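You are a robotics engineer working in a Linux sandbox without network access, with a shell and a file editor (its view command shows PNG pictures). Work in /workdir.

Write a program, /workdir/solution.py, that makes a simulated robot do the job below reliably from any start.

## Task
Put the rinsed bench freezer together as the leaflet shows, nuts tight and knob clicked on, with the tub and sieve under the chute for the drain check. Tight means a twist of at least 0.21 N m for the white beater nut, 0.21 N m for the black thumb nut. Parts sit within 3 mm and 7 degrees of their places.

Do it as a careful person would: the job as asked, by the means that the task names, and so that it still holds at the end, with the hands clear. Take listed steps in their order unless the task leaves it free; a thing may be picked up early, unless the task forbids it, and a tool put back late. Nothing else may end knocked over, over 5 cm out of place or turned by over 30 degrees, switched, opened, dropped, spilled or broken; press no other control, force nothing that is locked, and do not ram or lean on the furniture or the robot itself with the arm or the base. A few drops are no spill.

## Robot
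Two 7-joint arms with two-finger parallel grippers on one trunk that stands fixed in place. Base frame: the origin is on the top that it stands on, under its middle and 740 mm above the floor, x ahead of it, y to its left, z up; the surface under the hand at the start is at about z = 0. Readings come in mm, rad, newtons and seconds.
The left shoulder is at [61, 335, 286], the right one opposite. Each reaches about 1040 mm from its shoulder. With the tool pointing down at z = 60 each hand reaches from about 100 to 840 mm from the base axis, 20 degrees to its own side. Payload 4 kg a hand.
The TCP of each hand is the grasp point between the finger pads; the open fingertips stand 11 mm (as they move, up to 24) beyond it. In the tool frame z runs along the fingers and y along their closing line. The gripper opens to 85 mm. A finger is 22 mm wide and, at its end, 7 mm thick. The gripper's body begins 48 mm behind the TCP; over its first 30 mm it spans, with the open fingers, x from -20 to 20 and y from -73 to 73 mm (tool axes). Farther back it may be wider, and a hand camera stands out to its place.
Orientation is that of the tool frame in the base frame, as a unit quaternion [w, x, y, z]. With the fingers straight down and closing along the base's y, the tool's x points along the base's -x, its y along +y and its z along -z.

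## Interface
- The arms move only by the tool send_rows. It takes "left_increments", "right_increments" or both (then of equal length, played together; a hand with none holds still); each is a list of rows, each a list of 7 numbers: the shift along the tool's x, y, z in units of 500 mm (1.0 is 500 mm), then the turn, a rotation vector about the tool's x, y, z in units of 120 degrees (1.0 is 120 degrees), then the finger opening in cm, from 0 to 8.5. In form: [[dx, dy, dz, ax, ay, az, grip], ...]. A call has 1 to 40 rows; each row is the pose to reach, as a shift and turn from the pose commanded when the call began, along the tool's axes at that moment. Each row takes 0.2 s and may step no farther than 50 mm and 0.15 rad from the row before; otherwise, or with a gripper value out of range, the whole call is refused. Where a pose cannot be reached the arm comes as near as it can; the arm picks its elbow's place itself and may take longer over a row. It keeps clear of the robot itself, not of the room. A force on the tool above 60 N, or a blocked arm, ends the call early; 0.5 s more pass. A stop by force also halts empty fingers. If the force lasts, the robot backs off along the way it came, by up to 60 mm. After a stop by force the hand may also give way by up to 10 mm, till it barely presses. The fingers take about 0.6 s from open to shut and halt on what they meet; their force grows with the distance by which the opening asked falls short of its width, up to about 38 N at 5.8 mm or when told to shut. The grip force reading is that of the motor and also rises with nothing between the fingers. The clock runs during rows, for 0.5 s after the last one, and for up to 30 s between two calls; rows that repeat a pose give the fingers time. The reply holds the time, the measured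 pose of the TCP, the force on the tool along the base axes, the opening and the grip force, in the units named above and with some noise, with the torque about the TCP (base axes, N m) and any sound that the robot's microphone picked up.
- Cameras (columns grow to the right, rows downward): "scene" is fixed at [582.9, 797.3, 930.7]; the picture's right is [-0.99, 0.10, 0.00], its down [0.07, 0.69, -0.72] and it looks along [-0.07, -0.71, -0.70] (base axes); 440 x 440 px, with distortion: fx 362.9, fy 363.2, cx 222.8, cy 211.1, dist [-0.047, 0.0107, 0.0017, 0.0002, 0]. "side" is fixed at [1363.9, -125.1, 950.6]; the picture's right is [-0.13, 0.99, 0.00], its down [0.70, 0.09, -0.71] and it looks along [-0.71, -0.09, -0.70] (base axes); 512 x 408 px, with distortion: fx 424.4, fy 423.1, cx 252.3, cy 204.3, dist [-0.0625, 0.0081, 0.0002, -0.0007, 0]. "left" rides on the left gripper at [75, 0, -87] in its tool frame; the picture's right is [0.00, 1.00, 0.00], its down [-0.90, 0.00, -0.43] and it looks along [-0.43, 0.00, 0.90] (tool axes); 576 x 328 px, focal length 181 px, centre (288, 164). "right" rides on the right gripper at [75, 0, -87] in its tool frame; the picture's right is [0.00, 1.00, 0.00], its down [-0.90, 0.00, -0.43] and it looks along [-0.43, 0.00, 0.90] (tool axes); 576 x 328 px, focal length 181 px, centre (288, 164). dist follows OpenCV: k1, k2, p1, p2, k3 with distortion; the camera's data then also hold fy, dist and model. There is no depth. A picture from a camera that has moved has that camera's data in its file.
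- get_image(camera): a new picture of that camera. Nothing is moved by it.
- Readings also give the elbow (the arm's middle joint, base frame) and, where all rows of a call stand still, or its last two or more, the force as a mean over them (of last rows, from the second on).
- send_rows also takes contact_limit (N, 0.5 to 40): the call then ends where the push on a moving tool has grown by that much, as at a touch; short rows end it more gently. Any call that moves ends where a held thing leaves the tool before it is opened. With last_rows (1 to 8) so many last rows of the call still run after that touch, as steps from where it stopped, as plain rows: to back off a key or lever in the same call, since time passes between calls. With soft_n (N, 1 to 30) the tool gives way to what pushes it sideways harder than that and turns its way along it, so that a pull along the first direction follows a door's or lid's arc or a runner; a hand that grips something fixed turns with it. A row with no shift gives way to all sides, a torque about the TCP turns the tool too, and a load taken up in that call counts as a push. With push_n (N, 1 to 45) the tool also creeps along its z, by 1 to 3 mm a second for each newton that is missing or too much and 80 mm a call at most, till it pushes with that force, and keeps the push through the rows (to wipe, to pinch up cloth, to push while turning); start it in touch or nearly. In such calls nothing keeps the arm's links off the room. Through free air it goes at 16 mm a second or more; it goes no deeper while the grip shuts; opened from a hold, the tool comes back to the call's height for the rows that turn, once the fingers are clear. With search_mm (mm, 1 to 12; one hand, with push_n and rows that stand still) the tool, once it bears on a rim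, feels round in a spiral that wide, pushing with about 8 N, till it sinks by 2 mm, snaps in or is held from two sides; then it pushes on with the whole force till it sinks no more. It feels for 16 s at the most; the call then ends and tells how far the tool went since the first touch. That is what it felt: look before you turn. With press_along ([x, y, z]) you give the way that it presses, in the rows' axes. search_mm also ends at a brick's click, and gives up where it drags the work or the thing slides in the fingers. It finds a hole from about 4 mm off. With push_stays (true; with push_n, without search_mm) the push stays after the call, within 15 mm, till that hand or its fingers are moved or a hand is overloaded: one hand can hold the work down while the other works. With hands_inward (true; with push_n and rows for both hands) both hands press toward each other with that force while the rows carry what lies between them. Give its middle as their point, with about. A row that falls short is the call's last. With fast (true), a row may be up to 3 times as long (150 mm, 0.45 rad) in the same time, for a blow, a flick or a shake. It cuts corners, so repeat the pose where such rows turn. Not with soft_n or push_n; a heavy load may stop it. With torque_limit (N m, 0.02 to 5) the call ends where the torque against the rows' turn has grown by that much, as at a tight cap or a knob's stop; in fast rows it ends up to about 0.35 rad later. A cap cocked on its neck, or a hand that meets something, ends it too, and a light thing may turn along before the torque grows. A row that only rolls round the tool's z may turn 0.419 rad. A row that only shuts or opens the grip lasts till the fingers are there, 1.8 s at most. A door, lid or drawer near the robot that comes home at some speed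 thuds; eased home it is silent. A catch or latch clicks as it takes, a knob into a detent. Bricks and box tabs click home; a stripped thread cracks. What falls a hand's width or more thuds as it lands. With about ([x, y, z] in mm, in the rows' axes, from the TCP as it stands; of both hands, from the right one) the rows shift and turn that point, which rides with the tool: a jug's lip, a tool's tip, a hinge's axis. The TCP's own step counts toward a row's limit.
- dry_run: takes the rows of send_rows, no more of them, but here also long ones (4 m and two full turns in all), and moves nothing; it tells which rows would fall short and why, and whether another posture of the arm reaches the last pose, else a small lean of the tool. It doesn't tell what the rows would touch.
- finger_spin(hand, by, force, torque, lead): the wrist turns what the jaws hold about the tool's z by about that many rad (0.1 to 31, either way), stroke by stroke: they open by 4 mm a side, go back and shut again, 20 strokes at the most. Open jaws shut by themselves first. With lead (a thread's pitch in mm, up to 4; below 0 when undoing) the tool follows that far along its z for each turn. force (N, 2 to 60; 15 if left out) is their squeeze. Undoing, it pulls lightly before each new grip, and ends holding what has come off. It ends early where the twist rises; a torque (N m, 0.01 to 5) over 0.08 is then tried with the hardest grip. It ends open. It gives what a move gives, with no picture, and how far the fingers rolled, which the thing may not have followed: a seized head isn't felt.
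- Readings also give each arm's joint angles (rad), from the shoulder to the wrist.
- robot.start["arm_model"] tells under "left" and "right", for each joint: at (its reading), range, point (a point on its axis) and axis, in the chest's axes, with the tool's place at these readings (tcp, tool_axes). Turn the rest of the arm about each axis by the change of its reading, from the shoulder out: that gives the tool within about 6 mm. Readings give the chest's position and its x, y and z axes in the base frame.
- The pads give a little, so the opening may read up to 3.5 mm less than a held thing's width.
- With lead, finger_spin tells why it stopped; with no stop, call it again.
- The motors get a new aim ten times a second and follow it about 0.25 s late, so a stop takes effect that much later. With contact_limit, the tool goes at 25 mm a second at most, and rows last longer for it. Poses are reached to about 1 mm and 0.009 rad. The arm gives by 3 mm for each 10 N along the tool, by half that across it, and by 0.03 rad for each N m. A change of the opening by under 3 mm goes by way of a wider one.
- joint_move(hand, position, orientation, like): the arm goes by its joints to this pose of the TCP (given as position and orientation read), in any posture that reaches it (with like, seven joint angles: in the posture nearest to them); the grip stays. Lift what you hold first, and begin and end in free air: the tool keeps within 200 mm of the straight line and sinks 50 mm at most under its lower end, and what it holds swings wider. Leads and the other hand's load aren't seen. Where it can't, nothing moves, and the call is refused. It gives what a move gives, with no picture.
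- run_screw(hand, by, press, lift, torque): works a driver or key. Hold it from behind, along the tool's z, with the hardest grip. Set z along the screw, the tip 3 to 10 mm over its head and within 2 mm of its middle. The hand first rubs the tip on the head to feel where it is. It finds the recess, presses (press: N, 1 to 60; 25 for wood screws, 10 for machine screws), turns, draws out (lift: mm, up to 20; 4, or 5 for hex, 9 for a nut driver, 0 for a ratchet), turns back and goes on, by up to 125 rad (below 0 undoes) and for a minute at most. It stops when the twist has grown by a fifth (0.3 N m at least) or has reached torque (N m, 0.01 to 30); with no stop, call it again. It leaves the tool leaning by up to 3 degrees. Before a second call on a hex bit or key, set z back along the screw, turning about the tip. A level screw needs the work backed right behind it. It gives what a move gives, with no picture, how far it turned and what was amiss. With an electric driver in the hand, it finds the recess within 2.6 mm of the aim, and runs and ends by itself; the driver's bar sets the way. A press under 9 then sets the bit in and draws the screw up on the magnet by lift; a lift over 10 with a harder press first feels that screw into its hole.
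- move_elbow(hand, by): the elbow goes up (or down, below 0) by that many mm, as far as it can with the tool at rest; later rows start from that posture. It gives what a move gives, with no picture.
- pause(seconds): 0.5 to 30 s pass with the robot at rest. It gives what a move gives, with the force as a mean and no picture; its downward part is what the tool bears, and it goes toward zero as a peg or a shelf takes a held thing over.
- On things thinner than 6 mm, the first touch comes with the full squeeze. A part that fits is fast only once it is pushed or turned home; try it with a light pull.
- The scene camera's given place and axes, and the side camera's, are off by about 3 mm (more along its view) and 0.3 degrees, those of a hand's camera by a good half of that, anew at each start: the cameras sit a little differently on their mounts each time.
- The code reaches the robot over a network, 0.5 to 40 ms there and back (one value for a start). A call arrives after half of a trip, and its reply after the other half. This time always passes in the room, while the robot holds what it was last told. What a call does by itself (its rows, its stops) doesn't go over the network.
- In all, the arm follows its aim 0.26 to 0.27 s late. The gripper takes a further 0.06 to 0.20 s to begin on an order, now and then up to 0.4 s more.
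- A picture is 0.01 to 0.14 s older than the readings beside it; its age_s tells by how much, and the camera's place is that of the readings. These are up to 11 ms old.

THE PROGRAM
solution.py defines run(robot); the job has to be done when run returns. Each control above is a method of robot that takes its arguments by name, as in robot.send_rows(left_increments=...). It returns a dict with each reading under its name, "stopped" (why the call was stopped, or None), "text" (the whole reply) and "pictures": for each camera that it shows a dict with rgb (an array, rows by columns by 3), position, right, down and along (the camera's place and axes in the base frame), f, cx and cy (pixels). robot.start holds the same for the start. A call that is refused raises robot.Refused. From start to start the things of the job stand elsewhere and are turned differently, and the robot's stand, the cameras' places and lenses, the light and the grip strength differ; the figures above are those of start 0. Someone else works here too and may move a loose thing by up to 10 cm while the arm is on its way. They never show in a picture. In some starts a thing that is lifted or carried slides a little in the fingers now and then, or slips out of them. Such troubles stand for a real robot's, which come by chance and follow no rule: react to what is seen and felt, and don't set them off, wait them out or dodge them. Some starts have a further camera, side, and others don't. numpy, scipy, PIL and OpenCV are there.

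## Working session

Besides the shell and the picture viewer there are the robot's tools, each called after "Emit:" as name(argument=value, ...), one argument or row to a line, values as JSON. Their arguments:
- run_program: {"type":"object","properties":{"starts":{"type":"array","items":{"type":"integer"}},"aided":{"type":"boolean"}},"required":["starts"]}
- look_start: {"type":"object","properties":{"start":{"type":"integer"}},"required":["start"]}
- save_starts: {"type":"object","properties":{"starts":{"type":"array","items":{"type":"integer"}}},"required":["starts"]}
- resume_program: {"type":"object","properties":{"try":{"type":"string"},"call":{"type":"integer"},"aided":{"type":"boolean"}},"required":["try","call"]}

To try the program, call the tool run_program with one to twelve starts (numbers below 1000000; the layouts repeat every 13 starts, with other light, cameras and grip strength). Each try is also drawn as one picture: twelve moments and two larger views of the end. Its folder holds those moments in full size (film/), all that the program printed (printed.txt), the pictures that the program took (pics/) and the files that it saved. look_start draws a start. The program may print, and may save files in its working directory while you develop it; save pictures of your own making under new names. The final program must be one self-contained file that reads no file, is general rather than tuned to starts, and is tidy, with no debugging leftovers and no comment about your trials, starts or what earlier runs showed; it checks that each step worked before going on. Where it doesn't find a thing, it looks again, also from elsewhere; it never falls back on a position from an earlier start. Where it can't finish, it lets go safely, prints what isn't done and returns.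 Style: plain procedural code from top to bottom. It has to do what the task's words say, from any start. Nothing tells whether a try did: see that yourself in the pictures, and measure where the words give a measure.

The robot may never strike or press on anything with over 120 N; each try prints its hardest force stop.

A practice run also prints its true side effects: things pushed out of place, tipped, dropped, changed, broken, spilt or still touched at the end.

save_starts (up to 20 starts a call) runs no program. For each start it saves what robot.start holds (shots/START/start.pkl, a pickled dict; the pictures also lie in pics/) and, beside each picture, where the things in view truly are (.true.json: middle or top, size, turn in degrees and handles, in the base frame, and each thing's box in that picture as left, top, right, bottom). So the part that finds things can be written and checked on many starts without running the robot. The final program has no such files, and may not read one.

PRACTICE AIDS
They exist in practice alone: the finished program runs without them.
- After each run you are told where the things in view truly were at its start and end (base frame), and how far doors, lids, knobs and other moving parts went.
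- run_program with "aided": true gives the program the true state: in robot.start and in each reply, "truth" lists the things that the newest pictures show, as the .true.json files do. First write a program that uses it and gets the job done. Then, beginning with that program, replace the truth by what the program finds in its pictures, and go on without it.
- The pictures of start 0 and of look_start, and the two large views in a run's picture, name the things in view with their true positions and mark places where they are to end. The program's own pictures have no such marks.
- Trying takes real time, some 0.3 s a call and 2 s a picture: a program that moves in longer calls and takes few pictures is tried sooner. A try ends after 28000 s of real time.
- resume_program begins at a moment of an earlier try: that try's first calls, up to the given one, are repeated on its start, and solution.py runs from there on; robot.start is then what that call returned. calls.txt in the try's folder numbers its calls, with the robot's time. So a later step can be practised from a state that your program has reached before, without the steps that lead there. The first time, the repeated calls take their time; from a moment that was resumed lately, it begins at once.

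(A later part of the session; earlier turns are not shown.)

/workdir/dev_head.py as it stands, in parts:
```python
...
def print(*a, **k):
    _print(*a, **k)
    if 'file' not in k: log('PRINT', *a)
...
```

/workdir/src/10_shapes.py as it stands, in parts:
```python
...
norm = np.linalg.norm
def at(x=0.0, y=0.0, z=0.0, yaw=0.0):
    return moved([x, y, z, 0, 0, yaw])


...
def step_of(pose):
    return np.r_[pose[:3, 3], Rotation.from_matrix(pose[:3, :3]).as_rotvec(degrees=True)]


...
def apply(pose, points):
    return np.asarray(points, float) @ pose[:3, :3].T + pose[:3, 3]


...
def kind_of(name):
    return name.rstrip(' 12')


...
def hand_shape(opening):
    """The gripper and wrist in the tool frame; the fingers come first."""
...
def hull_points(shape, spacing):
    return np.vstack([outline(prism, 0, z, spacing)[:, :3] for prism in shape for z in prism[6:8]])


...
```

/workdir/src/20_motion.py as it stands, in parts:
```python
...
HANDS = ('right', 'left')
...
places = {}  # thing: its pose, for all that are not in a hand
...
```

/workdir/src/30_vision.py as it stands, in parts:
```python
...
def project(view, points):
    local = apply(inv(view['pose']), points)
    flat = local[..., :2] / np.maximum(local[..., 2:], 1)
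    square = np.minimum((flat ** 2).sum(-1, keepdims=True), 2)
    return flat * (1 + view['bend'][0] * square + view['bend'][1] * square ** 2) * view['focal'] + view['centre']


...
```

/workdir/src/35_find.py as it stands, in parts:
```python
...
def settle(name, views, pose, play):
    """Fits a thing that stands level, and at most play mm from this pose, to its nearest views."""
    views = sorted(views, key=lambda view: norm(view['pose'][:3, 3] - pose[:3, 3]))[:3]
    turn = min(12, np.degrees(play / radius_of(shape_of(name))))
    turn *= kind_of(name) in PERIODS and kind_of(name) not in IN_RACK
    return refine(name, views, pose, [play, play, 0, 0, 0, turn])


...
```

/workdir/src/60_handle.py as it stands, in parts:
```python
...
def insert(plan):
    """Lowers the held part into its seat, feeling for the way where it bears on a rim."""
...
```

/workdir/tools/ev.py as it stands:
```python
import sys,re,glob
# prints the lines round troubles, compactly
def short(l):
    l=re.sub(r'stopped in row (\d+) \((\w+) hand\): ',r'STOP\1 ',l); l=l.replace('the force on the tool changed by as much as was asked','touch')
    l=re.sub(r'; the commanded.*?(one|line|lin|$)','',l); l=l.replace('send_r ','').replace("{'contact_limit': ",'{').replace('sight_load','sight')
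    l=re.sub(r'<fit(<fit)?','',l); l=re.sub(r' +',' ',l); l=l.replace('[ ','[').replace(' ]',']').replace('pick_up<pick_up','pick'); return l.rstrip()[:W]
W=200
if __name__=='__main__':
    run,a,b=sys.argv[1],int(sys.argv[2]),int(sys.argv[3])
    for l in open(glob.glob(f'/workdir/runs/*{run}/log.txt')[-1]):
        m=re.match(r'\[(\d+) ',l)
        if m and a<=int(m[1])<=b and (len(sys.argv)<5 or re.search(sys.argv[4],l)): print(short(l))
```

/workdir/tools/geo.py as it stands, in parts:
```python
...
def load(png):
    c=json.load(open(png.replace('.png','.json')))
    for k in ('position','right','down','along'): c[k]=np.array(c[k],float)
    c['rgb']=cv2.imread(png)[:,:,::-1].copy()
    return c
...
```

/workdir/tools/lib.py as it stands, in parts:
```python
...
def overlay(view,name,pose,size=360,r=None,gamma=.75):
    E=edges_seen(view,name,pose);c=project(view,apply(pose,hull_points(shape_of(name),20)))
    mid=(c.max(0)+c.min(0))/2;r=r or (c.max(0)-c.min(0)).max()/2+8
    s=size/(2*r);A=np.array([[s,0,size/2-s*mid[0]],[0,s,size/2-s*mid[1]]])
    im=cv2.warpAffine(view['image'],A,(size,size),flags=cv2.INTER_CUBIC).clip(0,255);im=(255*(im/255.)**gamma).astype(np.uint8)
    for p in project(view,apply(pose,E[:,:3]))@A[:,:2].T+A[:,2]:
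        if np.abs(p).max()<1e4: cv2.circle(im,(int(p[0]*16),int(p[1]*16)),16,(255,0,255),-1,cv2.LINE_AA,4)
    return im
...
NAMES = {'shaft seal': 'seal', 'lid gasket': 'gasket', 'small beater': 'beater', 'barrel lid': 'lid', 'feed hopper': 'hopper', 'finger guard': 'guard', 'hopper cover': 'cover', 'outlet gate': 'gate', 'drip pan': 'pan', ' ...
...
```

```bash
cd /workdir && python3 tools/ev.py 015_start11 324 345; echo; python3 tools/ev.py 015_start11 366 385; echo ======; python3 tools/ev.py 015_start16 331 368
```

```text
[324 511s] . travel<pick r [568. -496.1 154.7] w 34.2 F [0.8 0. -0.1]
[326 512s] FIT gate settle<pick [-0. 0.6 -0. 0. 0. -0.] 0.61 TRUE-est [0.1 -0.3 0.] tilt 0 yaw 1
[327 513s] . travel<pick r [571.5 -567.8 149.6] w 34.2 F [-1.3 -0.5 -0.1]
[328 515s] . glide<pick r {6} [572. -570.2 108.6] w 34.2 F [0.7 0.7 0.1]
[329 516s] . set_fingers<pick r [572.1 -570.1 108.7] w 11.9 F [-0.2 0.6 0.4]
[331 517s] FIT gate sight<pick [-1.5 -0.5 2. -0.6 -0.4 -0.3] 0.8 TRUE-est [-0.1 -0.3 0.] tilt 1 yaw -0
[332 518s] . pick r [570.2 -569.3 139.1] w 11.9 F [-0.1 0.4 -1.6] load [214. -318.2 38.4] t0
[333 524s] . travel<carry<insert r [466.6 -247.6 285.] w 11.9 F [-0.4 0.5 -2.4] load [110.3 0.5 184.3] t0
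[335 525s] FIT gate sight<carry<insert [1. 0.4 -0.3 -0.8 0.9 0.1] 0.68 TRUE-est [0.1 0.3 -0.1] tilt 0 yaw -0
[336 526s] . glide<insert r {5} [470.9 -247.8 275.5] w 11.9 F [-0.6 0.2 -1.5] load [115. 1. 174.8] t0
[337 528s] . glide<insert r {5} [470.6 -248.7 251.] w 11.9 F [0.8 -0.2 -1.6] load [114.7 0.1 150.3] t0 STOP1 touch
[338 545s] . press<insert r {'push_n': 8, 'search_mm': 3} [470.8 -250.1 249.2] w 11.9 F [0.7 -1. 6.9] load [115.9 -1.7 148.5] t1 the right tool went since the first touch: [-0.3, -1.9, -1.6]
[339 546s] . glide<insert r {5} [469.2 -250. 249.4] w 11.9 F [1. -0.2 -2.1] load [113.6 -0.9 148.7] t0 STOP1 touch
[340 563s] . press<insert r {'push_n': 8, 'search_mm': 3} [470.2 -252.9 246.2] w 11.9 F [-0.1 0.5 3.4] load [114.6 -4.1 145.5] t0 the right tool went since the first touch: [0.8, -3.0, -2.5]
[341 564s] . glide<insert r {5} [470.4 -252.9 246.2] w 11.9 F [0.2 -0.3 -1.4] load [114.4 -4.3 145.5] t0 STOP1 touch
[342 566s] . glide<insert r {15} [470.3 -253.6 276.4] w 11.9 F [0.8 0.2 -2.5] load [114.3 -5. 175.7] t0
[343 567s] . glide<insert r {5} [471.3 -248. 276.5] w 11.9 F [-0.2 0.2 -1.6] load [115.4 0.5 175.8] t0
[344 569s] . glide<insert r {5} [470.4 -249.6 246.9] w 11.9 F [-0.2 -0.8 -1.8] load [114.2 -1.1 146.2] t0 STOP1 touch
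[345 586s] . press<insert r {'push_n': 8, 'search_mm': 3} [471.4 -250.9 245.9] w 11.9 F [-2.7 0.4 4.7] load [115.1 -2.6 145.2] t0 the right tool went since the first touch: [0.9, -1.1, -1.0]

[366 710s] . press<insert r {'push_n': 8, 'search_mm': 3} [470.4 -252.7 238.7] w 11.9 F [-0.1 -1.3 6.1] load [114.5 -4.2 138.] t0 the right tool went since the first touch: [1.0, -2.0, -1.4]
[367 710s] . glide<insert r {5} [469.7 -252.6 238.1] w 11.9 F [0.8 -0.7 -0.5] load [113.8 -4.4 137.4] t0 STOP1 touch
[368 728s] . press<insert r {'push_n': 8, 'search_mm': 3} [468.3 -254. 236.9] w 11.9 F [0.4 -2.7 6.2] load [112.5 -5.5 136.2] t0 the right tool went since the first touch: [-0.9, -1.3, -1.3]
[369 729s] . glide<insert r {5} [467.9 -253.7 237.] w 11.9 F [2. -0.3 -2.2] load [112.6 -5.5 136.3] t0 STOP1 touch
[370 731s] . glide<insert r {15} [469.2 -254.5 276.5] w 11.9 F [-0.3 -0.5 -1.5] load [112.9 -6.4 175.8] t0
[370 731s] PRINT Trying again: the gate does not go into its seat
[371 737s] . travel<carry<set_down r [567.5 -568.6 137.9] w 11.9 F [-0.7 0.2 -1.8] load [211.3 -316.9 37.2] t0
[373 738s] FIT gate sight<carry<set_down [1.2 -0.5 -4.6 0.6 2.4 -0.3] 0.57 TRUE-est [-0.3 -6.4 9.6] tilt 17 yaw 0
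[374 739s] . glide<set_down<recover r {4} [568.6 -569.1 122.1] w 11.9 F [0.3 0.6 -2.5] load [212.1 -317.2 21.4] t1 STOP1 touch
[375 740s] . set_fingers<let_go<set_down r [569. -569. 122.1] w 18.0 F [0.1 0.5 0.1]
[376 742s] . glide<let_go<set_down r {8} [568.4 -568.8 142.] w 18.0 F [0.9 0.8 -0.1]
[377 743s] . set_fingers<recover r [568.4 -568.7 142.] w 25.8 F [-0.3 0.2 0.1]
[378 745s] . glide<recover r {10} [570.9 -568.7 182.2] w 25.8 F [0.2 0. -0.2]
[378 745s] PICK gate right lean 0 rolls -64 79 open 34 18 [568.3 -566.9 8.] -> [469. -249.7 90.]
[379 746s] . travel<pick r [567.2 -490.8 156.9] w 33.9 F [-0.8 0.7 -0.2]
[381 747s] FIT gate settle<pick [2.3 1.6 -0. -0. 0. -0.] 0.45 TRUE-est [35.1 44.1 -49.] tilt 90 yaw -88
[382 749s] . travel<pick r [568.9 -569. 146.8] w 33.9 F [-0.7 -0.4 -0.7]
[383 751s] . glide<pick r {6} [569.3 -567.8 110.2] w 33.9 F [1.5 1.1 0.]
[384 752s] . set_fingers<pick r [569.5 -567.7 111.5] w 0.0 F [0. -0.9 0.4]
[384 752s] PRINT Trying again: the fingers did not shut on the gate as they should
[385 753s] . set_fingers<recover r [569.5 -567.7 111.5] w 17.9 F [-0.2 -0.5 0.]
======
[331 508s] . travel<park<travel l [385.6 589.8 344.7] w 26.3 F [-0.1 -0.2 -0.3]
[332 511s] . travel<pick r [589.4 -488.5 155.1] w 34.4 F [-0.6 -0.8 0.3]
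[334 512s] FIT gate settle<pick [-0.9 -8.9 -0. -0. -0. 0.] 0.57 TRUE-est [9.6 -2.8 0.] tilt 0 yaw 0
[334 512s] PRINT Trying again: the gate is not where it was
[335 513s] . set_fingers<recover r [589.3 -488.5 154.8] w 42.2 F [1.1 0.8 -0.1]
[336 515s] . glide<recover r {10} [589.3 -488.8 194.9] w 42.2 F [0.4 -0.4 0.5]
[337 518s] . travel<seek r [526.2 -538. 332.] w 42.2 F [-0.6 0.6 0.2]
[339 519s] STOCK [('rack', array([571., -672., -96.])), ('gate', array([580., -564., -96.]))]
[339 519s] PICK gate right lean 0 rolls -72 79 open 34 18 [579.9 -563.5 8.] -> [468.9 -249.8 90.]
[340 522s] . travel<pick r [588. -488.2 156.2] w 34.3 F [0.3 0.1 0.3]
[342 524s] FIT gate settle<pick [-2. -8.3 0. 0. -0. 0.] 0.61 TRUE-est [10.1 -3.4 -0.] tilt 0 yaw 0
[342 524s] PRINT Trying again: the gate is not where it was
[343 524s] . set_fingers<recover r [588. -488.3 156.7] w 42.4 F [-0.1 0.4 0.2]
[344 527s] . glide<recover r {10} [588. -489.5 196.6] w 42.4 F [0.2 0.5 0.4]
[345 529s] . travel<seek r [525.2 -539. 330.5] w 42.4 F [0. -0.4 -0.6]
[347 530s] STOCK [('rack', array([570., -672., -96.])), ('gate', array([580., -562., -96.]))]
[347 530s] PICK gate right lean 0 rolls -72 79 open 34 18 [579.6 -562.2 8.] -> [468.9 -249.8 90.]
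[348 534s] . travel<pick r [587.7 -488.4 155.4] w 34.3 F [0.5 -0.6 0.1]
[350 535s] FIT gate settle<pick [-0.5 -7.6 0. 0. -0. 0.] 0.51 TRUE-est [9.9 -3.2 -0.] tilt 0 yaw 0
[351 537s] . travel<pick r [572. -561.3 146.7] w 34.3 F [0.5 0.8 -0.4]
[352 539s] . glide<pick r {6} [572.6 -561.3 109.9] w 34.3 F [0.7 -0.2 0.2]
[353 540s] . set_fingers<pick r [573. -561.2 110.4] w 12.2 F [1.1 0.1 0.8]
[355 541s] FIT gate sight<pick [1. -0.8 0.9 1.4 0.1 -0.5] 0.63 TRUE-est [1. -2.1 -0.] tilt 2 yaw 0
[356 542s] . pick r [572.2 -561.8 139.8] w 12.2 F [0.2 0.1 -1.9] load [216.4 -311.8 37.4] t0
[357 548s] . travel<carry<insert r [468.8 -249.4 286.8] w 12.2 F [0.1 0. -2.3] load [113.1 -0.3 184.4] t0
[359 549s] FIT gate sight<carry<insert [1.4 -0. 2.1 0.9 -0.7 -0.1] 0.44 TRUE-est [-1.1 2. -0.1] tilt 2 yaw 0
[360 550s] . glide<insert r {5} [468.4 -249.5 277.7] w 12.2 F [0.1 -0.5 -2.3] load [112.5 -0.2 175.3] t0
[361 552s] . glide<insert r {5} [468.2 -249.8 252.6] w 12.2 F [-0.5 -0.2 -2.6] load [112.3 -0.5 150.2] t0 STOP1 touch
[362 569s] . press<insert r {'push_n': 8, 'search_mm': 3} [466.6 -248.9 251.3] w 12.2 F [0.5 -1.2 6.6] load [112. 0.8 148.9] t1 the right tool went since the first touch: [-2.6, 0.7, -1.4]
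[363 570s] . glide<insert r {5} [465.7 -248.8 251.6] w 12.2 F [-0.1 -0.8 -1.] load [111.5 1.1 149.2] t1 STOP1 touch
[364 587s] . press<insert r {'push_n': 8, 'search_mm': 3} [467.8 -246.9 250.4] w 12.2 F [-0.1 -0.1 6.2] load [111.9 3.5 148.] t0 the right tool went since the first touch: [1.5, 1.7, -0.8]
[365 588s] . glide<insert r {5} [467.8 -247.3 250.3] w 12.2 F [0.4 -1.4 -0.5] load [112.2 2.6 147.9] t0 STOP1 touch
[366 590s] . glide<insert r {15} [467.5 -247.4 278.5] w 12.2 F [0.2 0.5 -2.5] load [112. 2.6 176.1] t0
[367 590s] . glide<insert r {5} [470.7 -249.2 278.3] w 12.2 F [1. -0.1 -2.] load [114.4 -0.1 175.9] t0
[368 592s] . glide<insert r {5} [470.1 -250.1 250.2] w 12.2 F [0.1 -0.2 -2.3] load [113.8 -1. 147.8] t0 STOP1 touch
```

```bash
cd /workdir && cat tools/kept.py; ls runs/015_start16 | head -40; cat > tools/meta.py <<'EOF'
import sys; sys.path.insert(0,'/workdir/tools')
from lib import *
from PIL import Image
def metas(run):
    return pickle.load(open(glob.glob(f'/workdir/runs/*{run}/meta.pkl')[-1],'rb'))
def mview(run,m):
    d=glob.glob(f'/workdir/runs/*{run}')[-1]
    rgb=np.array(Image.open(f"{d}/pics/{m['n']:03d}_{m['hand']}.png").convert('RGB'))
    v={k:x for k,x in m['view'].items() if k!='colours'}
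    v['image']=cv2.GaussianBlur(np.float32(rgb),(0,0),0.5); v['free']=np.ones(rgb.shape[:2],np.uint8)
    for prism in hand_shape(m['width'])[:10]:
        corners = project(v, apply(m['tool'], hull_points([prism], 100)))
        cv2.fillConvexPoly(v['free'], cv2.convexHull(corners.clip(-3000, 3000).round().astype(np.int32)), 0)
    v['free'] = cv2.erode(v['free'], np.ones((5, 5), np.uint8), borderValue=0)
    return v
def at_call(run,n):
    m=[m for m in metas(run) if m['n']==n][0]; places.clear(); places.update(m['places']); return m,mview(run,m)
def show(ims,cols=3,name='m'):
    h=max(i.shape[0] for i in ims); w=max(i.shape[1] for i in ims); rows=(len(ims)+cols-1)//cols
    out=np.zeros((rows*h,min(cols,len(ims))*w,3),np.uint8)
    for k,i in enumerate(ims): out[k//cols*h:k//cols*h+i.shape[0],k%cols*w:k%cols*w+i.shape[1]]=i
    Image.fromarray(out).save(f'/workdir/view/{name}.png')
def plain(v,gamma=.75): return (255*(v['image'].clip(0,255)/255.)**gamma).astype(np.uint8)
def true_pose(m,name,near):
    T=[t for t in m['truth'] or [] if NAMES.get(t['name'])==kind_of(name)]
    if not T: return None
    return min(T,key=lambda t:norm(np.array(t['centre'])-near[:3,3]))
EOF
cat > /tmp/a.py <<'EOF'
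import sys; sys.path.insert(0,'/workdir/tools')
from meta import *
m,v=at_call('015_start16',334)
P=places['gate']; t=true_pose(m,'gate',P); print(t, step_of(P))
T=at(*t['centre'][:2],8,t['yaw'])
new,q=settle('gate',[v],P,8)
m2,v2=at_call('015_start16',359); G=m2['tool']@m2['held']['right'][1]
ims=[overlay(v2,'gate',G,size=450,r=70)]
m,v=at_call('015_start16',334)
ims+=[overlay(v,'gate',T,size=450,r=50),overlay(v,'gate',new,size=450,r=50)]
show(ims)
EOF
python3 /tmp/a.py
```

```text
exec(open('/workdir/tools/lib.py').read())
def loadk(run):
    K=pickle.load(open(f'/workdir/runs/{run}/kept.pkl','rb'))
    for k in K.values(): k['view']['image']=k['view']['image'].astype(np.float32)
    return K
def crop(k,x0=168,x1=408,y0=60,y1=270): return (255*(k['view']['image'][y0:y1,x0:x1].clip(0,255)/255)**.75).astype(np.uint8)
calls.txt
film
film.png
log.txt
meta.pkl
pics
printed.txt
solution.py
state_102.pkl
state_121.pkl
state_140.pkl
state_159.pkl
state_178.pkl
state_198.pkl
state_217.pkl
state_237.pkl
state_272.pkl
state_291.pkl
state_310.pkl
state_330.pkl
state_58.pklTraceback (most recent call last):
  File "/tmp/a.py", line 3, in <module>
    m,v=at_call('015_start16',334)
        ~~~~~~~^^^^^^^^^^^^^^^^^^^
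  File "/workdir/tools/meta.py", line 17, in at_call
    m=[m for m in metas(run) if m['n']==n][0]; places.clear(); places.update(m['places']); return m,mview(run,m)
                                                                                                    ~~~~~^^^^^^^
  File "/workdir/tools/meta.py", line 8, in mview
    rgb=np.array(Image.open(f"{d}/pics/{m['n']:03d}_{m['hand']}.png").convert('RGB'))
                 ~~~~~~~~~~^^^^^^^^^^^^^^^^^^^^^^^^^^^^^^^^^^^^^^^^^^
    fp = builtins.open(filename, "rb")
FileNotFoundError: [Errno 2] No such file or directory: '/workdir/runs/015_start16/pics/334_right.png'
```

View /workdir/view/m.png

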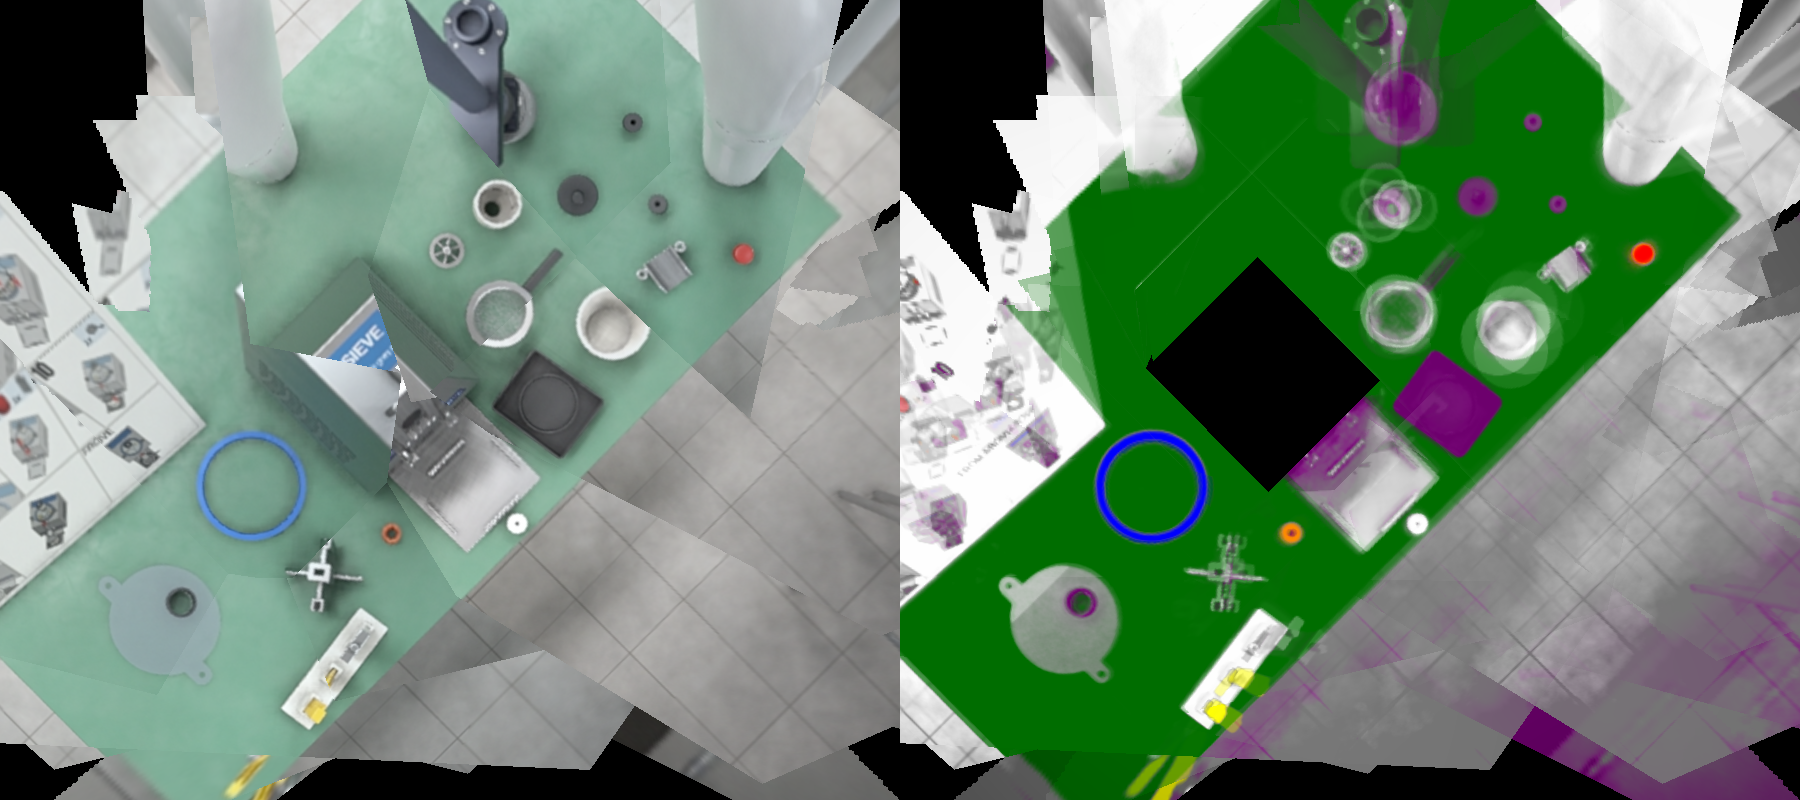

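```bash
cd /workdir && ls runs/015_start16/pics | tr '\n' ' ' | cut -c1-1500; echo; sed -n '1,3p;330,336p' runs/015_start16/calls.txt | cut -c1-200; python3 -c "
import pickle; M=pickle.load(open('runs/015_start16/meta.pkl','rb')); print([m['n'] for m in M])"; df -h . | tail -1
```

```text
000_left.json 000_left.png 000_right.json 000_right.png 000_scene.json 000_scene.png 000_side.json 000_side.png 004_right.json 004_right.png 008_left.json 008_left.png 012_right.json 012_right.png 015_right.json 015_right.png 019_right.json 019_right.png 022_right.json 022_right.png 026_right.json 026_right.png 030_right.json 030_right.png 033_right.json 033_right.png 037_right.json 037_right.png 041_right.json 041_right.png 044_right.json 044_right.png 048_left.json 048_left.png 051_left.json 051_left.png 056_left.json 056_left.png 064_left.json 064_left.png 067_left.json 067_left.png 071_left.json 071_left.png 076_right.json 076_right.png 082_right.json 082_right.png 086_right.json 086_right.png 094_right.json 094_right.png 099_right.json 099_right.png 104_right.json 104_right.png 122_right.json 122_right.png 125_right.json 125_right.png 131_right.json 131_right.png 135_right.json 135_right.png 143_right.json 143_right.png 146_right.json 146_right.png 152_right.json 152_right.png 157_right.json 157_right.png 164_right.json 164_right.png 168_right.json 168_right.png 173_right.json 173_right.png 178_right.json 178_right.png 185_right.json 185_right.png 189_right.json 189_right.png 194_right.json 194_right.png 198_right.json 198_right.png 206_right.json 206_right.png 209_right.json 209_right.png 214_right.json 214_right.png 219_right.json 219_right.png 227_right.json 227_right.png 231_right.json 231_right.png 236_right.json 236_right.png 240_right.json 240_right.png 248_right.

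1 8.2 s joint_move
2 9.2 s pause
3 9.2 s get_image
330 501.3 s get_image
331 508.3 s send_rows
332 510.6 s send_rows
333 511.7 s pause
334 511.7 s get_image
335 512.9 s send_rows
336 515.0 s send_rows
[3, 6, 9, 12, 15, 18, 21, 24, 27, 30, 33, 36, 39, 42, 46, 52, 55, 58, 62, 67, 71, 77, 82, 86, 102, 105, 110, 114, 121, 124, 129, 133, 140, 143, 148, 152, 159, 162, 167, 171, 178, 181, 186, 190, 198, 201, 206, 210, 217, 220, 225, 229, 237, 240, 245, 249, 256, 261, 265, 272, 275, 280, 284, 291, 294, 299, 303, 310, 313, 318, 323, 330, 334, 339, 342, 347, 350, 355, 359, 397, 405, 413, 416, 424, 427, 432, 435]
/dev/vda        252G  3.1G   79G   4% /
```

```bash
cd /workdir && cat > /tmp/ed.py <<'EOF'
s=open('tools/meta.py').read()
s=s.replace("""    rgb=np.array(Image.open(f"{d}/pics/{m['n']:03d}_{m['hand']}.png").convert('RGB'))
""","""    if d not in PICS: PICS[d]=[(f,json.load(open(f))) for f in glob.glob(d+'/pics/*.json') if 'true' not in f]
    eye=m['view']['pose'][:3,3]
    c=[(norm(np.array(j['position'])-eye)+norm(np.array(j['right'])-m['view']['pose'][:3,0])*100,f) for f,j in PICS[d] if f.endswith(m['hand']+'.json')]
    if 'pic' in m: f=m['pic']
    else:
        order=sorted((f for f,j in PICS[d] if '000_' not in f),key=lambda f:int(os.path.basename(f).split('_')[0])); f=order[[x['n'] for x in metas(run) if x['hand'] in HANDS].index(m['n'])]
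    rgb=np.array(Image.open(f[:-5]+'.png').convert('RGB'))
""").replace("def mview","PICS={}\ndef mview")
open('tools/meta.py','w').write(s)
EOF
python3 /tmp/ed.py; ls runs/015_start16/pics/*.png | wc -l;  python3 /tmp/a.py
```

```text
91
{'name': 'outlet gate', 'centre': [582.0, -564.0, 58.0], 'size': [41.0, 12.0, 100.0], 'yaw': 84.0, 'tilt': 0, 'foot_top_z': [8.0, 108.0]} [ 581.08 -563.01    8.     -0.     -0.     83.92]
```

View /workdir/view/m.png

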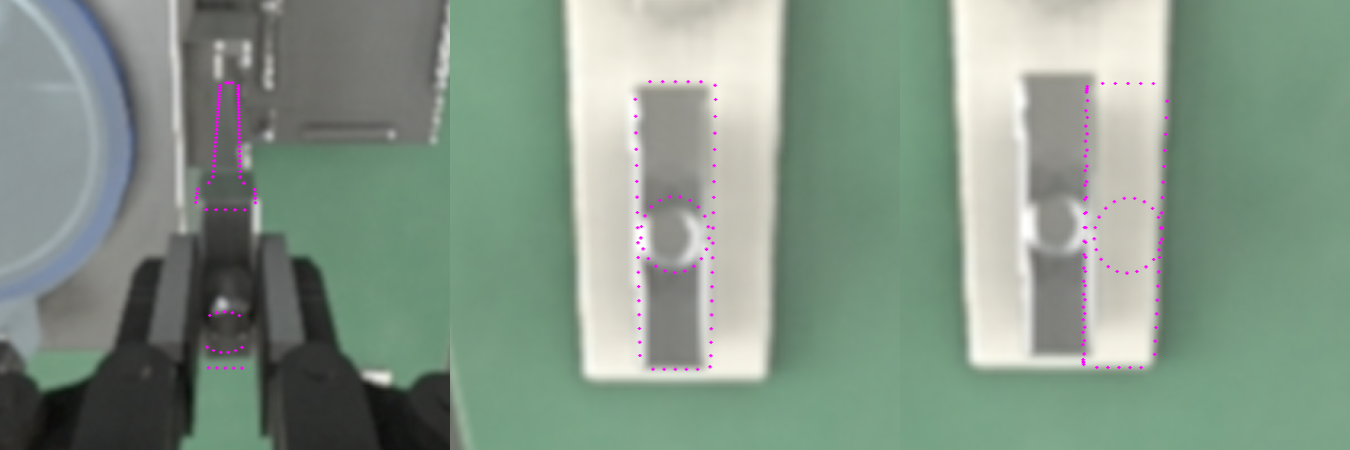

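```bash
cd /workdir && for s in 2 4 6 8 9 10 12 14 18 20; do echo == $s; grep "PRINT" runs/015_start$s/log.txt | cut -c1-130 | uniq -c -f2 | head -14; done; echo; grep -n "PICK tub" runs/015_start20/log.txt
```

```text
== 2
      1 [112 195s] PRINT Trying again: the fingers met something on their way to the beater
      7 [389 592s] PRINT Trying again: no grip gets the sieve out from where it lies
      1 [403 616s] PRINT Stopped: the sieve could not be fitted. Not done: sieve, chute
== 4
      1 [62 136s] PRINT Trying again: the fingers met something on their way to the gasket
      3 [244 400s] PRINT Trying again: the right hand does not get to [ 19. 207.  55.]
      3 [282 429s] PRINT The right arm keeps its posture: it found no way there; nothing moved
      1 [289 433s] PRINT Trying again: the right hand does not get to [ 19. 207.  55.]
      1 [300 441s] PRINT The right arm keeps its posture: it found no way there; nothing moved
      3 [304 444s] PRINT Trying again: the right hand does not get to [ 19. 207.  55.]
      1 [336 470s] PRINT Stopped: the black nut 2 could not be fitted. Not done: black nut 2, hopper, guard, cover, gate, knob, pan, tub, 
== 6
      1 [69 141s] PRINT Trying again: the right hand was stopped on its way: stopped in row 9 (right hand): the arm was blocked; the comma
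      1 [73 147s] PRINT Also: the gasket has slipped out of the fingers
      1 [430 624s] PRINT The freezer is put together.
== 8
      1 [117 206s] PRINT Trying again: the right hand was stopped on its way: stopped in row 7 (right hand): the held thing left the tool;
      1 [117 206s] PRINT Also: the beater has slipped out of the fingers
      7 [309 640s] PRINT Trying again: the hopper does not go into its seat
      1 [647 1965s] PRINT Stopped: the hopper could not be fitted. Not done: hopper, guard, cover, gate, knob, pan, tub, sieve, chute
== 9
      1 [116 207s] PRINT Trying again: the right hand was stopped on its way: stopped in row 10 (right hand): the held thing left the tool
      1 [116 207s] PRINT Also: the beater has slipped out of the fingers
      1 [208 345s] PRINT Trying again: the right hand was stopped on its way: stopped in row 7 (right hand): the held thing left the tool;
      1 [208 345s] PRINT Also: the lid has slipped out of the fingers
      1 [216 356s] PRINT Trying again: the lid is not where it was
      1 [349 551s] PRINT Trying again: the right hand was stopped on its way: stopped in row 14 (right hand): the held thing left the tool
      1 [349 551s] PRINT Also: the gate has slipped out of the fingers
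      2 [357 562s] PRINT Trying again: the gate is not where it was
      1 [376 590s] PRINT Trying again: the fingers did not shut on the gate as they should
      3 [384 602s] PRINT Trying again: the gate is not where it was
      1 [402 629s] PRINT Stopped: the gate could not be fitted. Not done: gate, knob, pan, tub, sieve, chute
== 10
      7 [68 137s] PRINT Trying again: the gasket has slipped out of the fingers
      1 [154 244s] PRINT Stopped: the gasket could not be fitted. Not done: gasket, seal, beater, scraper 1, scraper 2, white nut, lid, bl
== 12
      1 [69 141s] PRINT Trying again: the right hand was stopped on its way: stopped in row 3 (right hand): the held thing left the tool; 
      1 [69 141s] PRINT Also: the gasket has slipped out of the fingers
      1 [84 160s] PRINT Trying again: the right hand was stopped on its way: stopped in row 10 (right hand): the arm was blocked; the comm
      1 [84 160s] PRINT Also: the gasket has slipped out of the fingers
      5 [126 212s] PRINT Trying again: the gasket is not to be seen
      1 [264 539s] PRINT Stopped: the gasket could not be fitted. Not done: gasket, seal, beater, scraper 1, scraper 2, white nut, lid, bl
== 14
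      1 [409 642s] PRINT Trying again: the sieve has slipped out of the fingers
      1 [452 697s] PRINT The freezer is put together.
== 18
      1 [131 221s] PRINT Trying again: the right hand was stopped on its way: stopped in row 12 (right hand): the held thing left the tool
      1 [131 221s] PRINT Also: the beater has slipped out of the fingers
      1 [223 359s] PRINT Trying again: the right hand was stopped on its way: stopped in row 9 (right hand): the held thing left the tool;
      1 [223 359s] PRINT Also: the lid has slipped out of the fingers
      1 [231 371s] PRINT Trying again: the lid is not where it was
      1 [246 392s] PRINT Trying again: the right hand was stopped on its way: stopped in row 12 (right hand): the held thing left the tool
      1 [246 392s] PRINT Also: the lid has slipped out of the fingers
      1 [280 437s] PRINT Trying again: the right hand was stopped on its way: stopped in row 14 (right hand): the held thing left the tool
      1 [280 437s] PRINT Also: the black nut 1 has slipped out of the fingers
      1 [525 799s] PRINT The freezer is put together.
== 20
      1 [378 599s] PRINT Trying again: the tub is not where it was
      6 [422 660s] PRINT Trying again: the tub is not to be seen
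      1 [594 968s] PRINT Stopped: the tub could not be fitted. Not done: tub, sieve, chute

311:[375 595s] PICK tub right lean 9 rolls 0 2 open 27 14 [579.8  75.5  -0. ] -> [ 546.9 -250.3    8. ]
```

```bash
cd /workdir && python3 tools/ev.py 015_start20 355 384; cat > /tmp/a.py <<'EOF'
import sys; sys.path.insert(0,'/workdir/tools')
from meta import *
last=None
for m in metas('015_start20'):
    t=[t for t in m['truth'] or [] if t['name']=='drain tub']
    if t and (last is None or t[0]['centre']!=last): print(m['n'],m['name'],t[0]['centre'],t[0]['tilt']); last=t[0]['centre']
EOF
python3 /tmp/a.py; tail -12 runs/015_start20/printed.txt | cut -c1-300
```

```text
[356 573s] FIT knob inspect [0.8 -0.2 0.4 0.5 -0.8 -0.] 0.65
[356 573s] STATE 356 knob
[356 573s] PICK pan right lean 0 rolls 52 -16 open 25 12 [559.4 -69.7 0.] -> [546.9 -250.3 4.]
[357 576s] . travel<pick r [552.4 -141.9 65.6] w 25.4 F [0.8 0. -0.6]
[359 577s] FIT pan settle<pick [-0. 0. 0. 0. -0. -0.1] 0.93 TRUE-est [0.6 0.8 -0.] tilt 0 yaw -0
[360 578s] . travel<pick r [498.7 -64.8 59.] w 25.4 F [0.9 0.8 -0.1]
[361 580s] . glide<pick r {6} [497.9 -62.1 35.1] w 25.4 F [-0.4 0.2 0.1]
[362 581s] . set_fingers<pick r [497.2 -62.5 35.9] w 2.7 F [-0.6 -0.1 0.6]
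[364 582s] FIT pan sight<pick [-0.1 -0.4 0.6 -0.5 0.1 0.3] 0.7 TRUE-est [0.4 0.5 -0.] tilt 0 yaw -0
[365 583s] . pick r [497.4 -63.7 65.4] w 2.7 F [0.3 0.1 -0.4] load [202.6 179.5 29.4] t0
[366 587s] . travel<carry<insert r [546.3 -187.4 68.2] w 2.7 F [-0.7 -0.7 -1.2] load [191.3 2.6 31.8] t1
[368 588s] FIT pan sight<carry<insert [0.4 0.2 0.6 0.4 -0.2 0.4] 0.71 TRUE-est [-0.1 -0.1 -0.9] tilt 1 yaw -1
[369 589s] . glide<insert r {5} [547. -189.6 59.9] w 2.7 F [0.4 -1.2 -0.6] load [192.1 0.1 23.7] t0
[370 591s] . glide<insert r {5} [546.1 -190.2 40.1] w 2.7 F [-0.3 0.6 -0.9] load [191.9 -0.7 4.2] t0 STOP1 touch
[371 592s] . set_fingers<let_go r [546.4 -190.4 40.5] w 11.8 F [-0.3 0.3 0.5]
[372 593s] . glide<let_go r {8} [547.3 -190.2 60.3] w 11.8 F [0.6 -0.6 0.3]
[373 594s] . inspect r [547.7 -189.5 91.1] w 11.8 F [0.5 0.1 -0.2]
[375 595s] FIT pan inspect [-0.2 -0.5 0.3 0.1 0.1 0.4] 0.74 TRUE-est [0.1 -0.7 0.] tilt 0 yaw -0
[375 595s] STATE 375 pan
[375 595s] PICK tub right lean 9 rolls 0 2 open 27 14 [579.8 75.5 -0.] -> [546.9 -250.3 8.]
[376 598s] . travel<pick r [508.4 50.4 100.8] w 27.0 F [-0.4 0.3 -0.5]
[378 599s] FIT tub settle<pick [0.2 5.1 0. -0. -0. -0.] 0.03 TRUE-est [144.7 126.1 -739.5] tilt 180
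[378 599s] PRINT Trying again: the tub is not where it was
[379 600s] . set_fingers<recover r [508.4 50.3 100.6] w 35.0 F [-0.1 0.8 0.6]
[380 603s] . glide<recover r {10} [507. 48.9 140.5] w 35.0 F [0.7 -0.4 0.2]
[381 608s] . travel<park<travel r [391.3 -590.2 342.] w 35.0 F [-0.5 0.9 -0.3]
[382 612s] . travel<seek l [525. 103.2 329.] w 36.7 F [0.3 0.8 -0.4]
[384 613s] STOCK [('tub', None)]
3 None [580.0, 75.0, 27.0] 0
244 black nut 2 [572.0, 148.0, 27.0] 0
345 knob [729.0, 204.0, -713.0] 180
Trying again: the tub is not where it was
Trying again: the tub is not to be seen
Trying again: the tub is not to be seen
Trying again: the tub is not to be seen
Trying again: the tub is not to be seen
Trying again: the tub is not to be seen
Trying again: the tub is not to be seen
Stopped: the tub could not be fitted. Not done: tub, sieve, chute
```

```bash
cd /workdir && python3 tools/ev.py 015_start6 59 74; echo; python3 tools/ev.py 015_start12 59 86; echo;  python3 tools/ev.py 015_start10 59 80
```

```text
[59 129s] . travel<park<travel l [392.5 590.8 334.9] w 85.0 F [-0.2 0.4 0.3]
[60 131s] . travel<pick r [248.6 -412.7 166.6] w 29.8 F [0.2 0.2 -0.3]
[62 132s] FIT gasket settle<pick [-0.2 -0.2 0. -0. -0. -0.] 0.83 TRUE-est [-0.6 -0.5 -0.] tilt 0
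[63 134s] . travel<pick r [301.9 -502.1 49.5] w 29.8 F [-0.6 0.1 -0.3]
[64 135s] . glide<pick r {6} [304. -503.4 29.] w 29.8 F [0.1 0.1 0.1]
[65 137s] . set_fingers<pick r [303.9 -503.3 29.] w 7.3 F [-0.1 -0.1 -0.1]
[67 138s] FIT gasket sight<pick [1.3 -0.2 -0.1 0.1 -0.6 0.2] 0.64 TRUE-est [0.4 -0.4 -0.1] tilt 0
[68 139s] . pick r [303.3 -503.4 59.7] w 7.3 F [0.1 0. -0.6] load [-34.5 -183.3 30.4] t0
[69 141s] . travel<carry<insert r [330. -493.1 251.3] w 7.3 F [-0.8 -2.5 0.] load [-22.1 -178. 208.3] t12 STOP9 the arm was blocked stops so far: 1
[69 141s] PRINT Trying again: the right hand was stopped on its way: STOP9 the arm was blocked
[70 144s] . travel<carry<set_down r [303. -504.2 57.5] w 7.3 F [0.1 -1.5 -0.7] load [-34.5 -183.9 28.9] t0 stops so far: 1
[72 145s] FIT gasket sight<carry<set_down [1. 0.1 -0.3 1. -0.9 0.1] 0.35 TRUE-est [0.8 -2.7 20.1] tilt 18
[73 147s] . glide<set_down<recover r {4} [303.6 -502. 33.] w 0.1 F [0.6 -1.1 3.8] load [-33. -182. 4.6] t0 STOP1 touch stops so far: 1
[73 147s] PRINT Also: the gasket has slipped out of the fingers
[74 148s] . set_fingers<recover r [303.1 -501.6 33.8] w 16.9 F [-0.7 0.7 2.8] stops so far: 1

[59 128s] . travel<park<travel l [390. 589.8 342.2] w 85.2 F [0.2 0.9 0.1]
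[60 132s] . travel<pick r [289.8 -388.9 206.1] w 29.7 F [0.1 -0.7 -0.1]
[62 133s] FIT gasket settle<pick [-0.5 -0.2 0. -0. -0. -0.] 0.83 TRUE-est [0.8 -0.8 -0.] tilt 0
[63 135s] . travel<pick r [318.4 -490.5 48.2] w 29.7 F [0.6 0.7 -0.4]
[64 136s] . glide<pick r {6} [317.7 -488.3 29.1] w 29.7 F [0.6 -0.5 0.6]
[65 137s] . set_fingers<pick r [317.7 -488.4 29.1] w 8.9 F [-0.6 -0.1 0.]
[67 138s] FIT gasket sight<pick [-1.4 0.1 -0.6 0. -0.9 -0.2] 0.71 TRUE-est [-1.5 0.5 -0.1] tilt 0
[68 140s] . pick r [318.3 -487.4 59.6] w 9.0 F [-0.4 0.3 -1.1] load [0.9 -175. 30.6] t0
[69 141s] . travel<carry<insert r [318. -487.6 118.7] w 0.1 F [0.1 -0.2 0.] load [1.4 -175.3 90.6] t1 STOP3 the held thing left the tool
[69 141s] PRINT Trying again: the right hand was stopped on its way: STOP3 the held thing left the tool
[69 141s] PRINT Also: the gasket has slipped out of the fingers
[70 142s] . set_fingers<recover r [316.9 -486.8 119.7] w 16.8 F [0.3 0.3 -0.2]
[71 144s] . glide<recover r {10} [318.8 -487.5 159.4] w 16.8 F [-0.2 -0.8 -0.3]
[72 146s] . travel<seek r [282.9 -465.8 330.5] w 16.8 F [-0.3 -0.1 0.5]
[74 147s] STOCK [('gasket', array([353., -430., -0.]))]
[74 147s] PICK gasket right lean 0 rolls 3 -2 open 29.5 16.5 [353.1 -430.5 0.] -> [354.2 -249.4 168.]
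[75 150s] . travel<pick r [288.5 -393.7 207.1] w 29.8 F [-0.3 0. 0.2]
[77 151s] FIT gasket settle<pick [-0.5 -0.2 0. -0. -0. -0.] 0.85 TRUE-est [0.8 0. -0.] tilt 0
[78 153s] . travel<pick r [315.6 -493.7 48.7] w 29.8 F [0.6 -1.2 -0.1]
[79 154s] . glide<pick r {6} [317.6 -493.2 28.2] w 29.8 F [-0.3 -0.9 0.8]
[80 155s] . set_fingers<pick r [317.6 -493.2 28.2] w 8.7 F [-0.1 0. 0.3]
[82 156s] FIT gasket sight<pick [-0.2 -0.3 -0.8 -0.1 -0.7 -0.] 0.72 TRUE-est [0.6 -0.3 -0.] tilt 0
[83 158s] . pick r [316.9 -493.3 59.7] w 9.1 F [0.3 -0.4 -0.3] load [-1.5 -180.3 31.5] t0
[84 160s] . travel<carry<insert r [337.9 -465.1 241.6] w 0.1 F [-0.5 0.5 -2.5] load [-4. -150.6 200.1] t11 STOP10 the arm was blocked stops so far: 1
[84 160s] PRINT Trying again: the right hand was stopped on its way: STOP10 the arm was blocked
[84 160s] PRINT Also: the gasket has slipped out of the fingers
[85 161s] . set_fingers<recover r [337.5 -466.1 242.1] w 16.9 F [0.5 0.3 0.] stops so far: 1
[86 163s] . glide<recover r {10} [336.6 -465.8 282.1] w 16.9 F [0.7 1.1 -0.6] stops so far: 1

[59 126s] . travel<park<travel l [388.1 587.2 339.9] w 85.1 F [1.1 0.1 0.8]
[60 128s] . travel<pick r [241.4 -407.6 165.6] w 29.6 F [0. -0.2 0.4]
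[62 130s] FIT gasket settle<pick [0.8 -0.4 0. -0. -0. -0.] 0.69 TRUE-est [1.2 -0.6 -0.] tilt 0
[63 131s] . travel<pick r [315.9 -484.1 48.1] w 29.6 F [-0.3 0.4 0.4]
[64 134s] . glide<pick r {6} [318.9 -484.1 28.3] w 29.6 F [0.6 0.2 -0.1]
[65 135s] . set_fingers<pick r [319. -484.2 28.3] w 8.5 F [-0.3 0.4 0.7]
[67 136s] FIT gasket sight<pick [2.7 0.1 -0.7 0.4 -0.8 0.4] 0.62 TRUE-est [2.3 -0.7 -0.] tilt 0
[68 137s] . pick r [319.6 -483.5 59.4] w 0.0 F [0.5 -0.2 -0.3] load [-37.6 -161.3 31.2] t0 STOP3 the held thing left the tool
[68 137s] PRINT Trying again: the gasket has slipped out of the fingers
[69 138s] . set_fingers<recover r [319.6 -483.5 59.3] w 16.9 F [-0.1 0.6 0.1]
[70 140s] . glide<recover r {10} [318.5 -483.3 100.] w 16.9 F [-0.2 -0.4 -0.5]
[71 143s] . travel<seek r [284.4 -462.6 329.3] w 16.9 F [-0.9 -0.5 -0.2]
[73 144s] STOCK [('gasket', array([318., -411., -0.]))]
[73 144s] PICK gasket right lean 0 rolls 31 -2 open 29.5 16.5 [318.1 -410.9 0.] -> [355.3 -249.3 168.]
[74 146s] . travel<pick r [242.7 -411.3 164.1] w 30.1 F [-0.5 1. 0.6]
[76 147s] FIT gasket settle<pick [0.5 -0.3 0. -0. -0. -0.] 0.67 TRUE-est [1.1 -0.6 -0.] tilt 0
[77 150s] . travel<pick r [317.6 -486. 48.7] w 30.1 F [-0.3 -0.3 0.5]
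[78 151s] . glide<pick r {6} [318.3 -483.8 29.3] w 30.1 F [-0.2 -0.5 -0.8]
[79 152s] . set_fingers<pick r [318.3 -483.8 29.2] w 8.8 F [-0.4 0. 0.8]
```

```bash
cd /workdir && python3 tools/ev.py 015_start20 58 346 'PICK|STOCK|STOP[0-9]+ [^t]' | cut -c1-420; cat > /tmp/a.py <<'EOF'
import sys; sys.path.insert(0,'/workdir/tools')
from meta import *
for run in ['20','2','4','6','8','9','10','11','12','14','16','18']:
  last={}
  for m in metas('015_start'+run):
    for t in m['truth'] or []:
        k=NAMES.get(t['name'],t['name'])
        if k in ('scraper','black nut'): continue
        c=np.array(t['centre'])
        if k in last and norm(c-last[k][0])>12 and not (m['name'] or '').startswith(k) and norm(last[k][0][:2]-c[:2])<130 and abs(c[2]-last[k][0][2])<5: print(run,'calls',last[k][1],m['n'],'doing',m['name'],':',k,last[k][0],'->',c)
        elif k in last and 12<norm(c-last[k][0])<120 and 'pick_up' in m['who'] and 'sight' not in m['who'] and abs(c[2]-last[k][0][2])<5: print(run,'calls',last[k][1],m['n'],'TARGET',m['name'],':',k,last[k][0],'->',c)
        last[k]=(c,m['n'])
EOF
python3 /tmp/a.py;  python3 tools/ev.py 015_start20 228 250
```

```text
[58 92s] STOCK [('leaflet', array([174., -607., 3.])), ('rack', array([604., -510., 83.])), ('gasket', array([313., -440., -0.])), ('seal', array([610., -371., -0.])), ('beater', array([490., -466., 1
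[58 92s] PICK gasket right lean 0 rolls 23 -1 open 29.5 16.5 [312.5 -439.5 0.] -> [354.9 -250.3 168.]
[87 161s] PICK seal right lean 0 rolls 4 0 open 45.5 32.5 [610.4 -371.4 0.] -> [354.9 -250.3 95.]
[107 194s] PICK beater right lean 0 rolls -12 75 open 48.8 35.8 [489.7 -466.2 -0.] -> [354.9 -250.3 98.]
[127 222s] PICK scraper 1 right lean 0 rolls -73 83 open 34 18 [594.8 -571.6 8.] -> [354.9 -298.6 101.5]
[146 254s] PICK scraper 2 right lean 0 rolls 112 67 open 34 18 [588.1 -625.3 8.] -> [354.9 -202. 101.5]
[166 301s] PICK white nut right lean 0 rolls -50 30 open 49.4 36.4 [607.5 -430. 0.] -> [354.9 -250.3 155.]
[186 343s] PICK lid right lean 0 rolls 6 13 open 64 51 [383. -685.6 0.] -> [354.9 -250.3 178.]
[205 368s] PICK black nut 1 left lean 0 rolls -2 -3 open 49.6 36.6 [608.8 207.6 -0.] -> [375.2 -158.3 189.6]
[225 394s] PICK black nut 2 left lean 0 rolls -6 -2 open 49.6 36.6 [517.4 258.3 -0.] -> [484.9 229.7 0.]
[240 413s] PICK black nut 2 right lean 0 rolls 7 2 open 49.6 36.6 [485.7 229.9 0.] -> [374.6 -341.3 189.6]
[261 450s] PICK hopper right lean 0 rolls -3 -2 open 79 66 [235.9 12.5 -0.] -> [318.6 -250.3 186.]
[280 473s] PICK guard right lean 0 rolls 7 -2 open 33.5 17.5 [266.7 187.9 -0.] -> [318.6 -250.3 218.]
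[299 497s] PICK cover right lean 0 rolls 2 -2 open 39 26 [405. 220.1 0.] -> [318.6 -250.3 238.]
[318 521s] PICK gate right lean 0 rolls -79 79 open 34 18 [603.6 -508.8 8.] -> [467.9 -250.3 90.]
[337 550s] PICK knob right lean 0 rolls -3 4 open 48.5 35.5 [535.4 195.8 0.] -> [467.9 -250.3 178.]
20 calls 237 244 doing black nut 2 : tub [580.  75.  27.] -> [572. 148.  27.]
9 calls 213 216 TARGET lid : lid [ 385. -717.   12.] -> [ 325. -686.   12.]
11 calls 121 124 TARGET beater : beater [ 525. -809.   26.] -> [ 553. -820.   26.]
18 calls 228 231 TARGET lid : lid [ 451. -639.   12.] -> [ 356. -639.   12.]
[228 400s] FIT black nut 2 settle<pick [-0.9 -0.5 0. 0. -0. -0.] 0.86 TRUE-est [-141.4 -417. 191.] tilt 0
[229 401s] . travel<pick l [514.3 257.7 55.7] w 49.3 F [0.2 0.3 0.]
[230 403s] . glide<pick l {6} [514.8 257.9 27.2] w 49.3 F [-0.1 -0.1 -0.4]
[231 404s] . set_fingers<pick l [514.6 258. 27.1] w 27.3 F [-0.6 0.1 0.2]
[233 405s] FIT black nut 2 sight<pick [-0.6 -0.3 0.3 -0.2 2.3 -0.] 0.69 TRUE-est [-141.3 -416.6 191.] tilt 0
[234 406s] . pick<set_aside l [515.8 259.2 57.7] w 27.3 F [0.3 -0.3 -0.6] load [160.5 508.5 30.6] t0
[235 407s] . travel<carry<set_down l [481.6 232.1 57.7] w 27.3 F [0.2 0.8 -0.3] load [126.4 481.3 30.6] t0
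[237 408s] FIT black nut 2 sight<carry<set_down [-6. -0.4 6.2 -0.1 -6.1 -0.] 0.68 TRUE-est [-108.3 -390.8 160.5] tilt 0
[238 410s] . glide<set_down<set_aside l {4} [484. 230.3 27.] w 27.3 F [0.2 0.6 0.6] load [128.8 479.5 -0.1] t0 STOP1 touch
[239 411s] . set_fingers<let_go<set_down l [484. 230.3 26.9] w 36.7 F [-0.3 -0.3 -0.6]
[240 413s] . glide<let_go<set_down l {8} [484.3 230.1 46.4] w 36.7 F [0.4 0.6 0.1]
[240 413s] PICK black nut 2 right lean 0 rolls 7 2 open 49.6 36.6 [485.7 229.9 0.] -> [374.6 -341.3 189.6]
[241 416s] . travel<park<travel l [388.1 588.5 338.5] w 36.7 F [-0.3 0.8 0.]
[242 423s] . travel<pick r [445.8 163.6 65.9] w 50.2 F [0. 0. -0.1]
[244 424s] FIT black nut 2 settle<pick [-0.6 0.1 0. -0. -0. -0.] 0.8 TRUE-est [-110.3 -388.4 191.] tilt 0
[245 425s] . travel<pick r [486.9 227.1 54.8] w 50.2 F [0.2 0.4 0.2]
[246 427s] . glide<pick r {6} [485.2 228.3 27.8] w 50.2 F [0.7 0.8 -0.1]
[247 428s] . set_fingers<pick r [485.2 228.3 27.7] w 28.2 F [0.6 -0.2 -0.2]
[249 429s] FIT black nut 2 sight<pick [-0.1 -0.5 0.2 -0. 3.1 -0.] 0.64 TRUE-est [-110.7 -388.2 191.] tilt 0
[250 431s] . pick r [485.8 230.9 57.] w 28.2 F [0.5 -0.2 -0.7] load [131.4 482.1 29.3] t0
```

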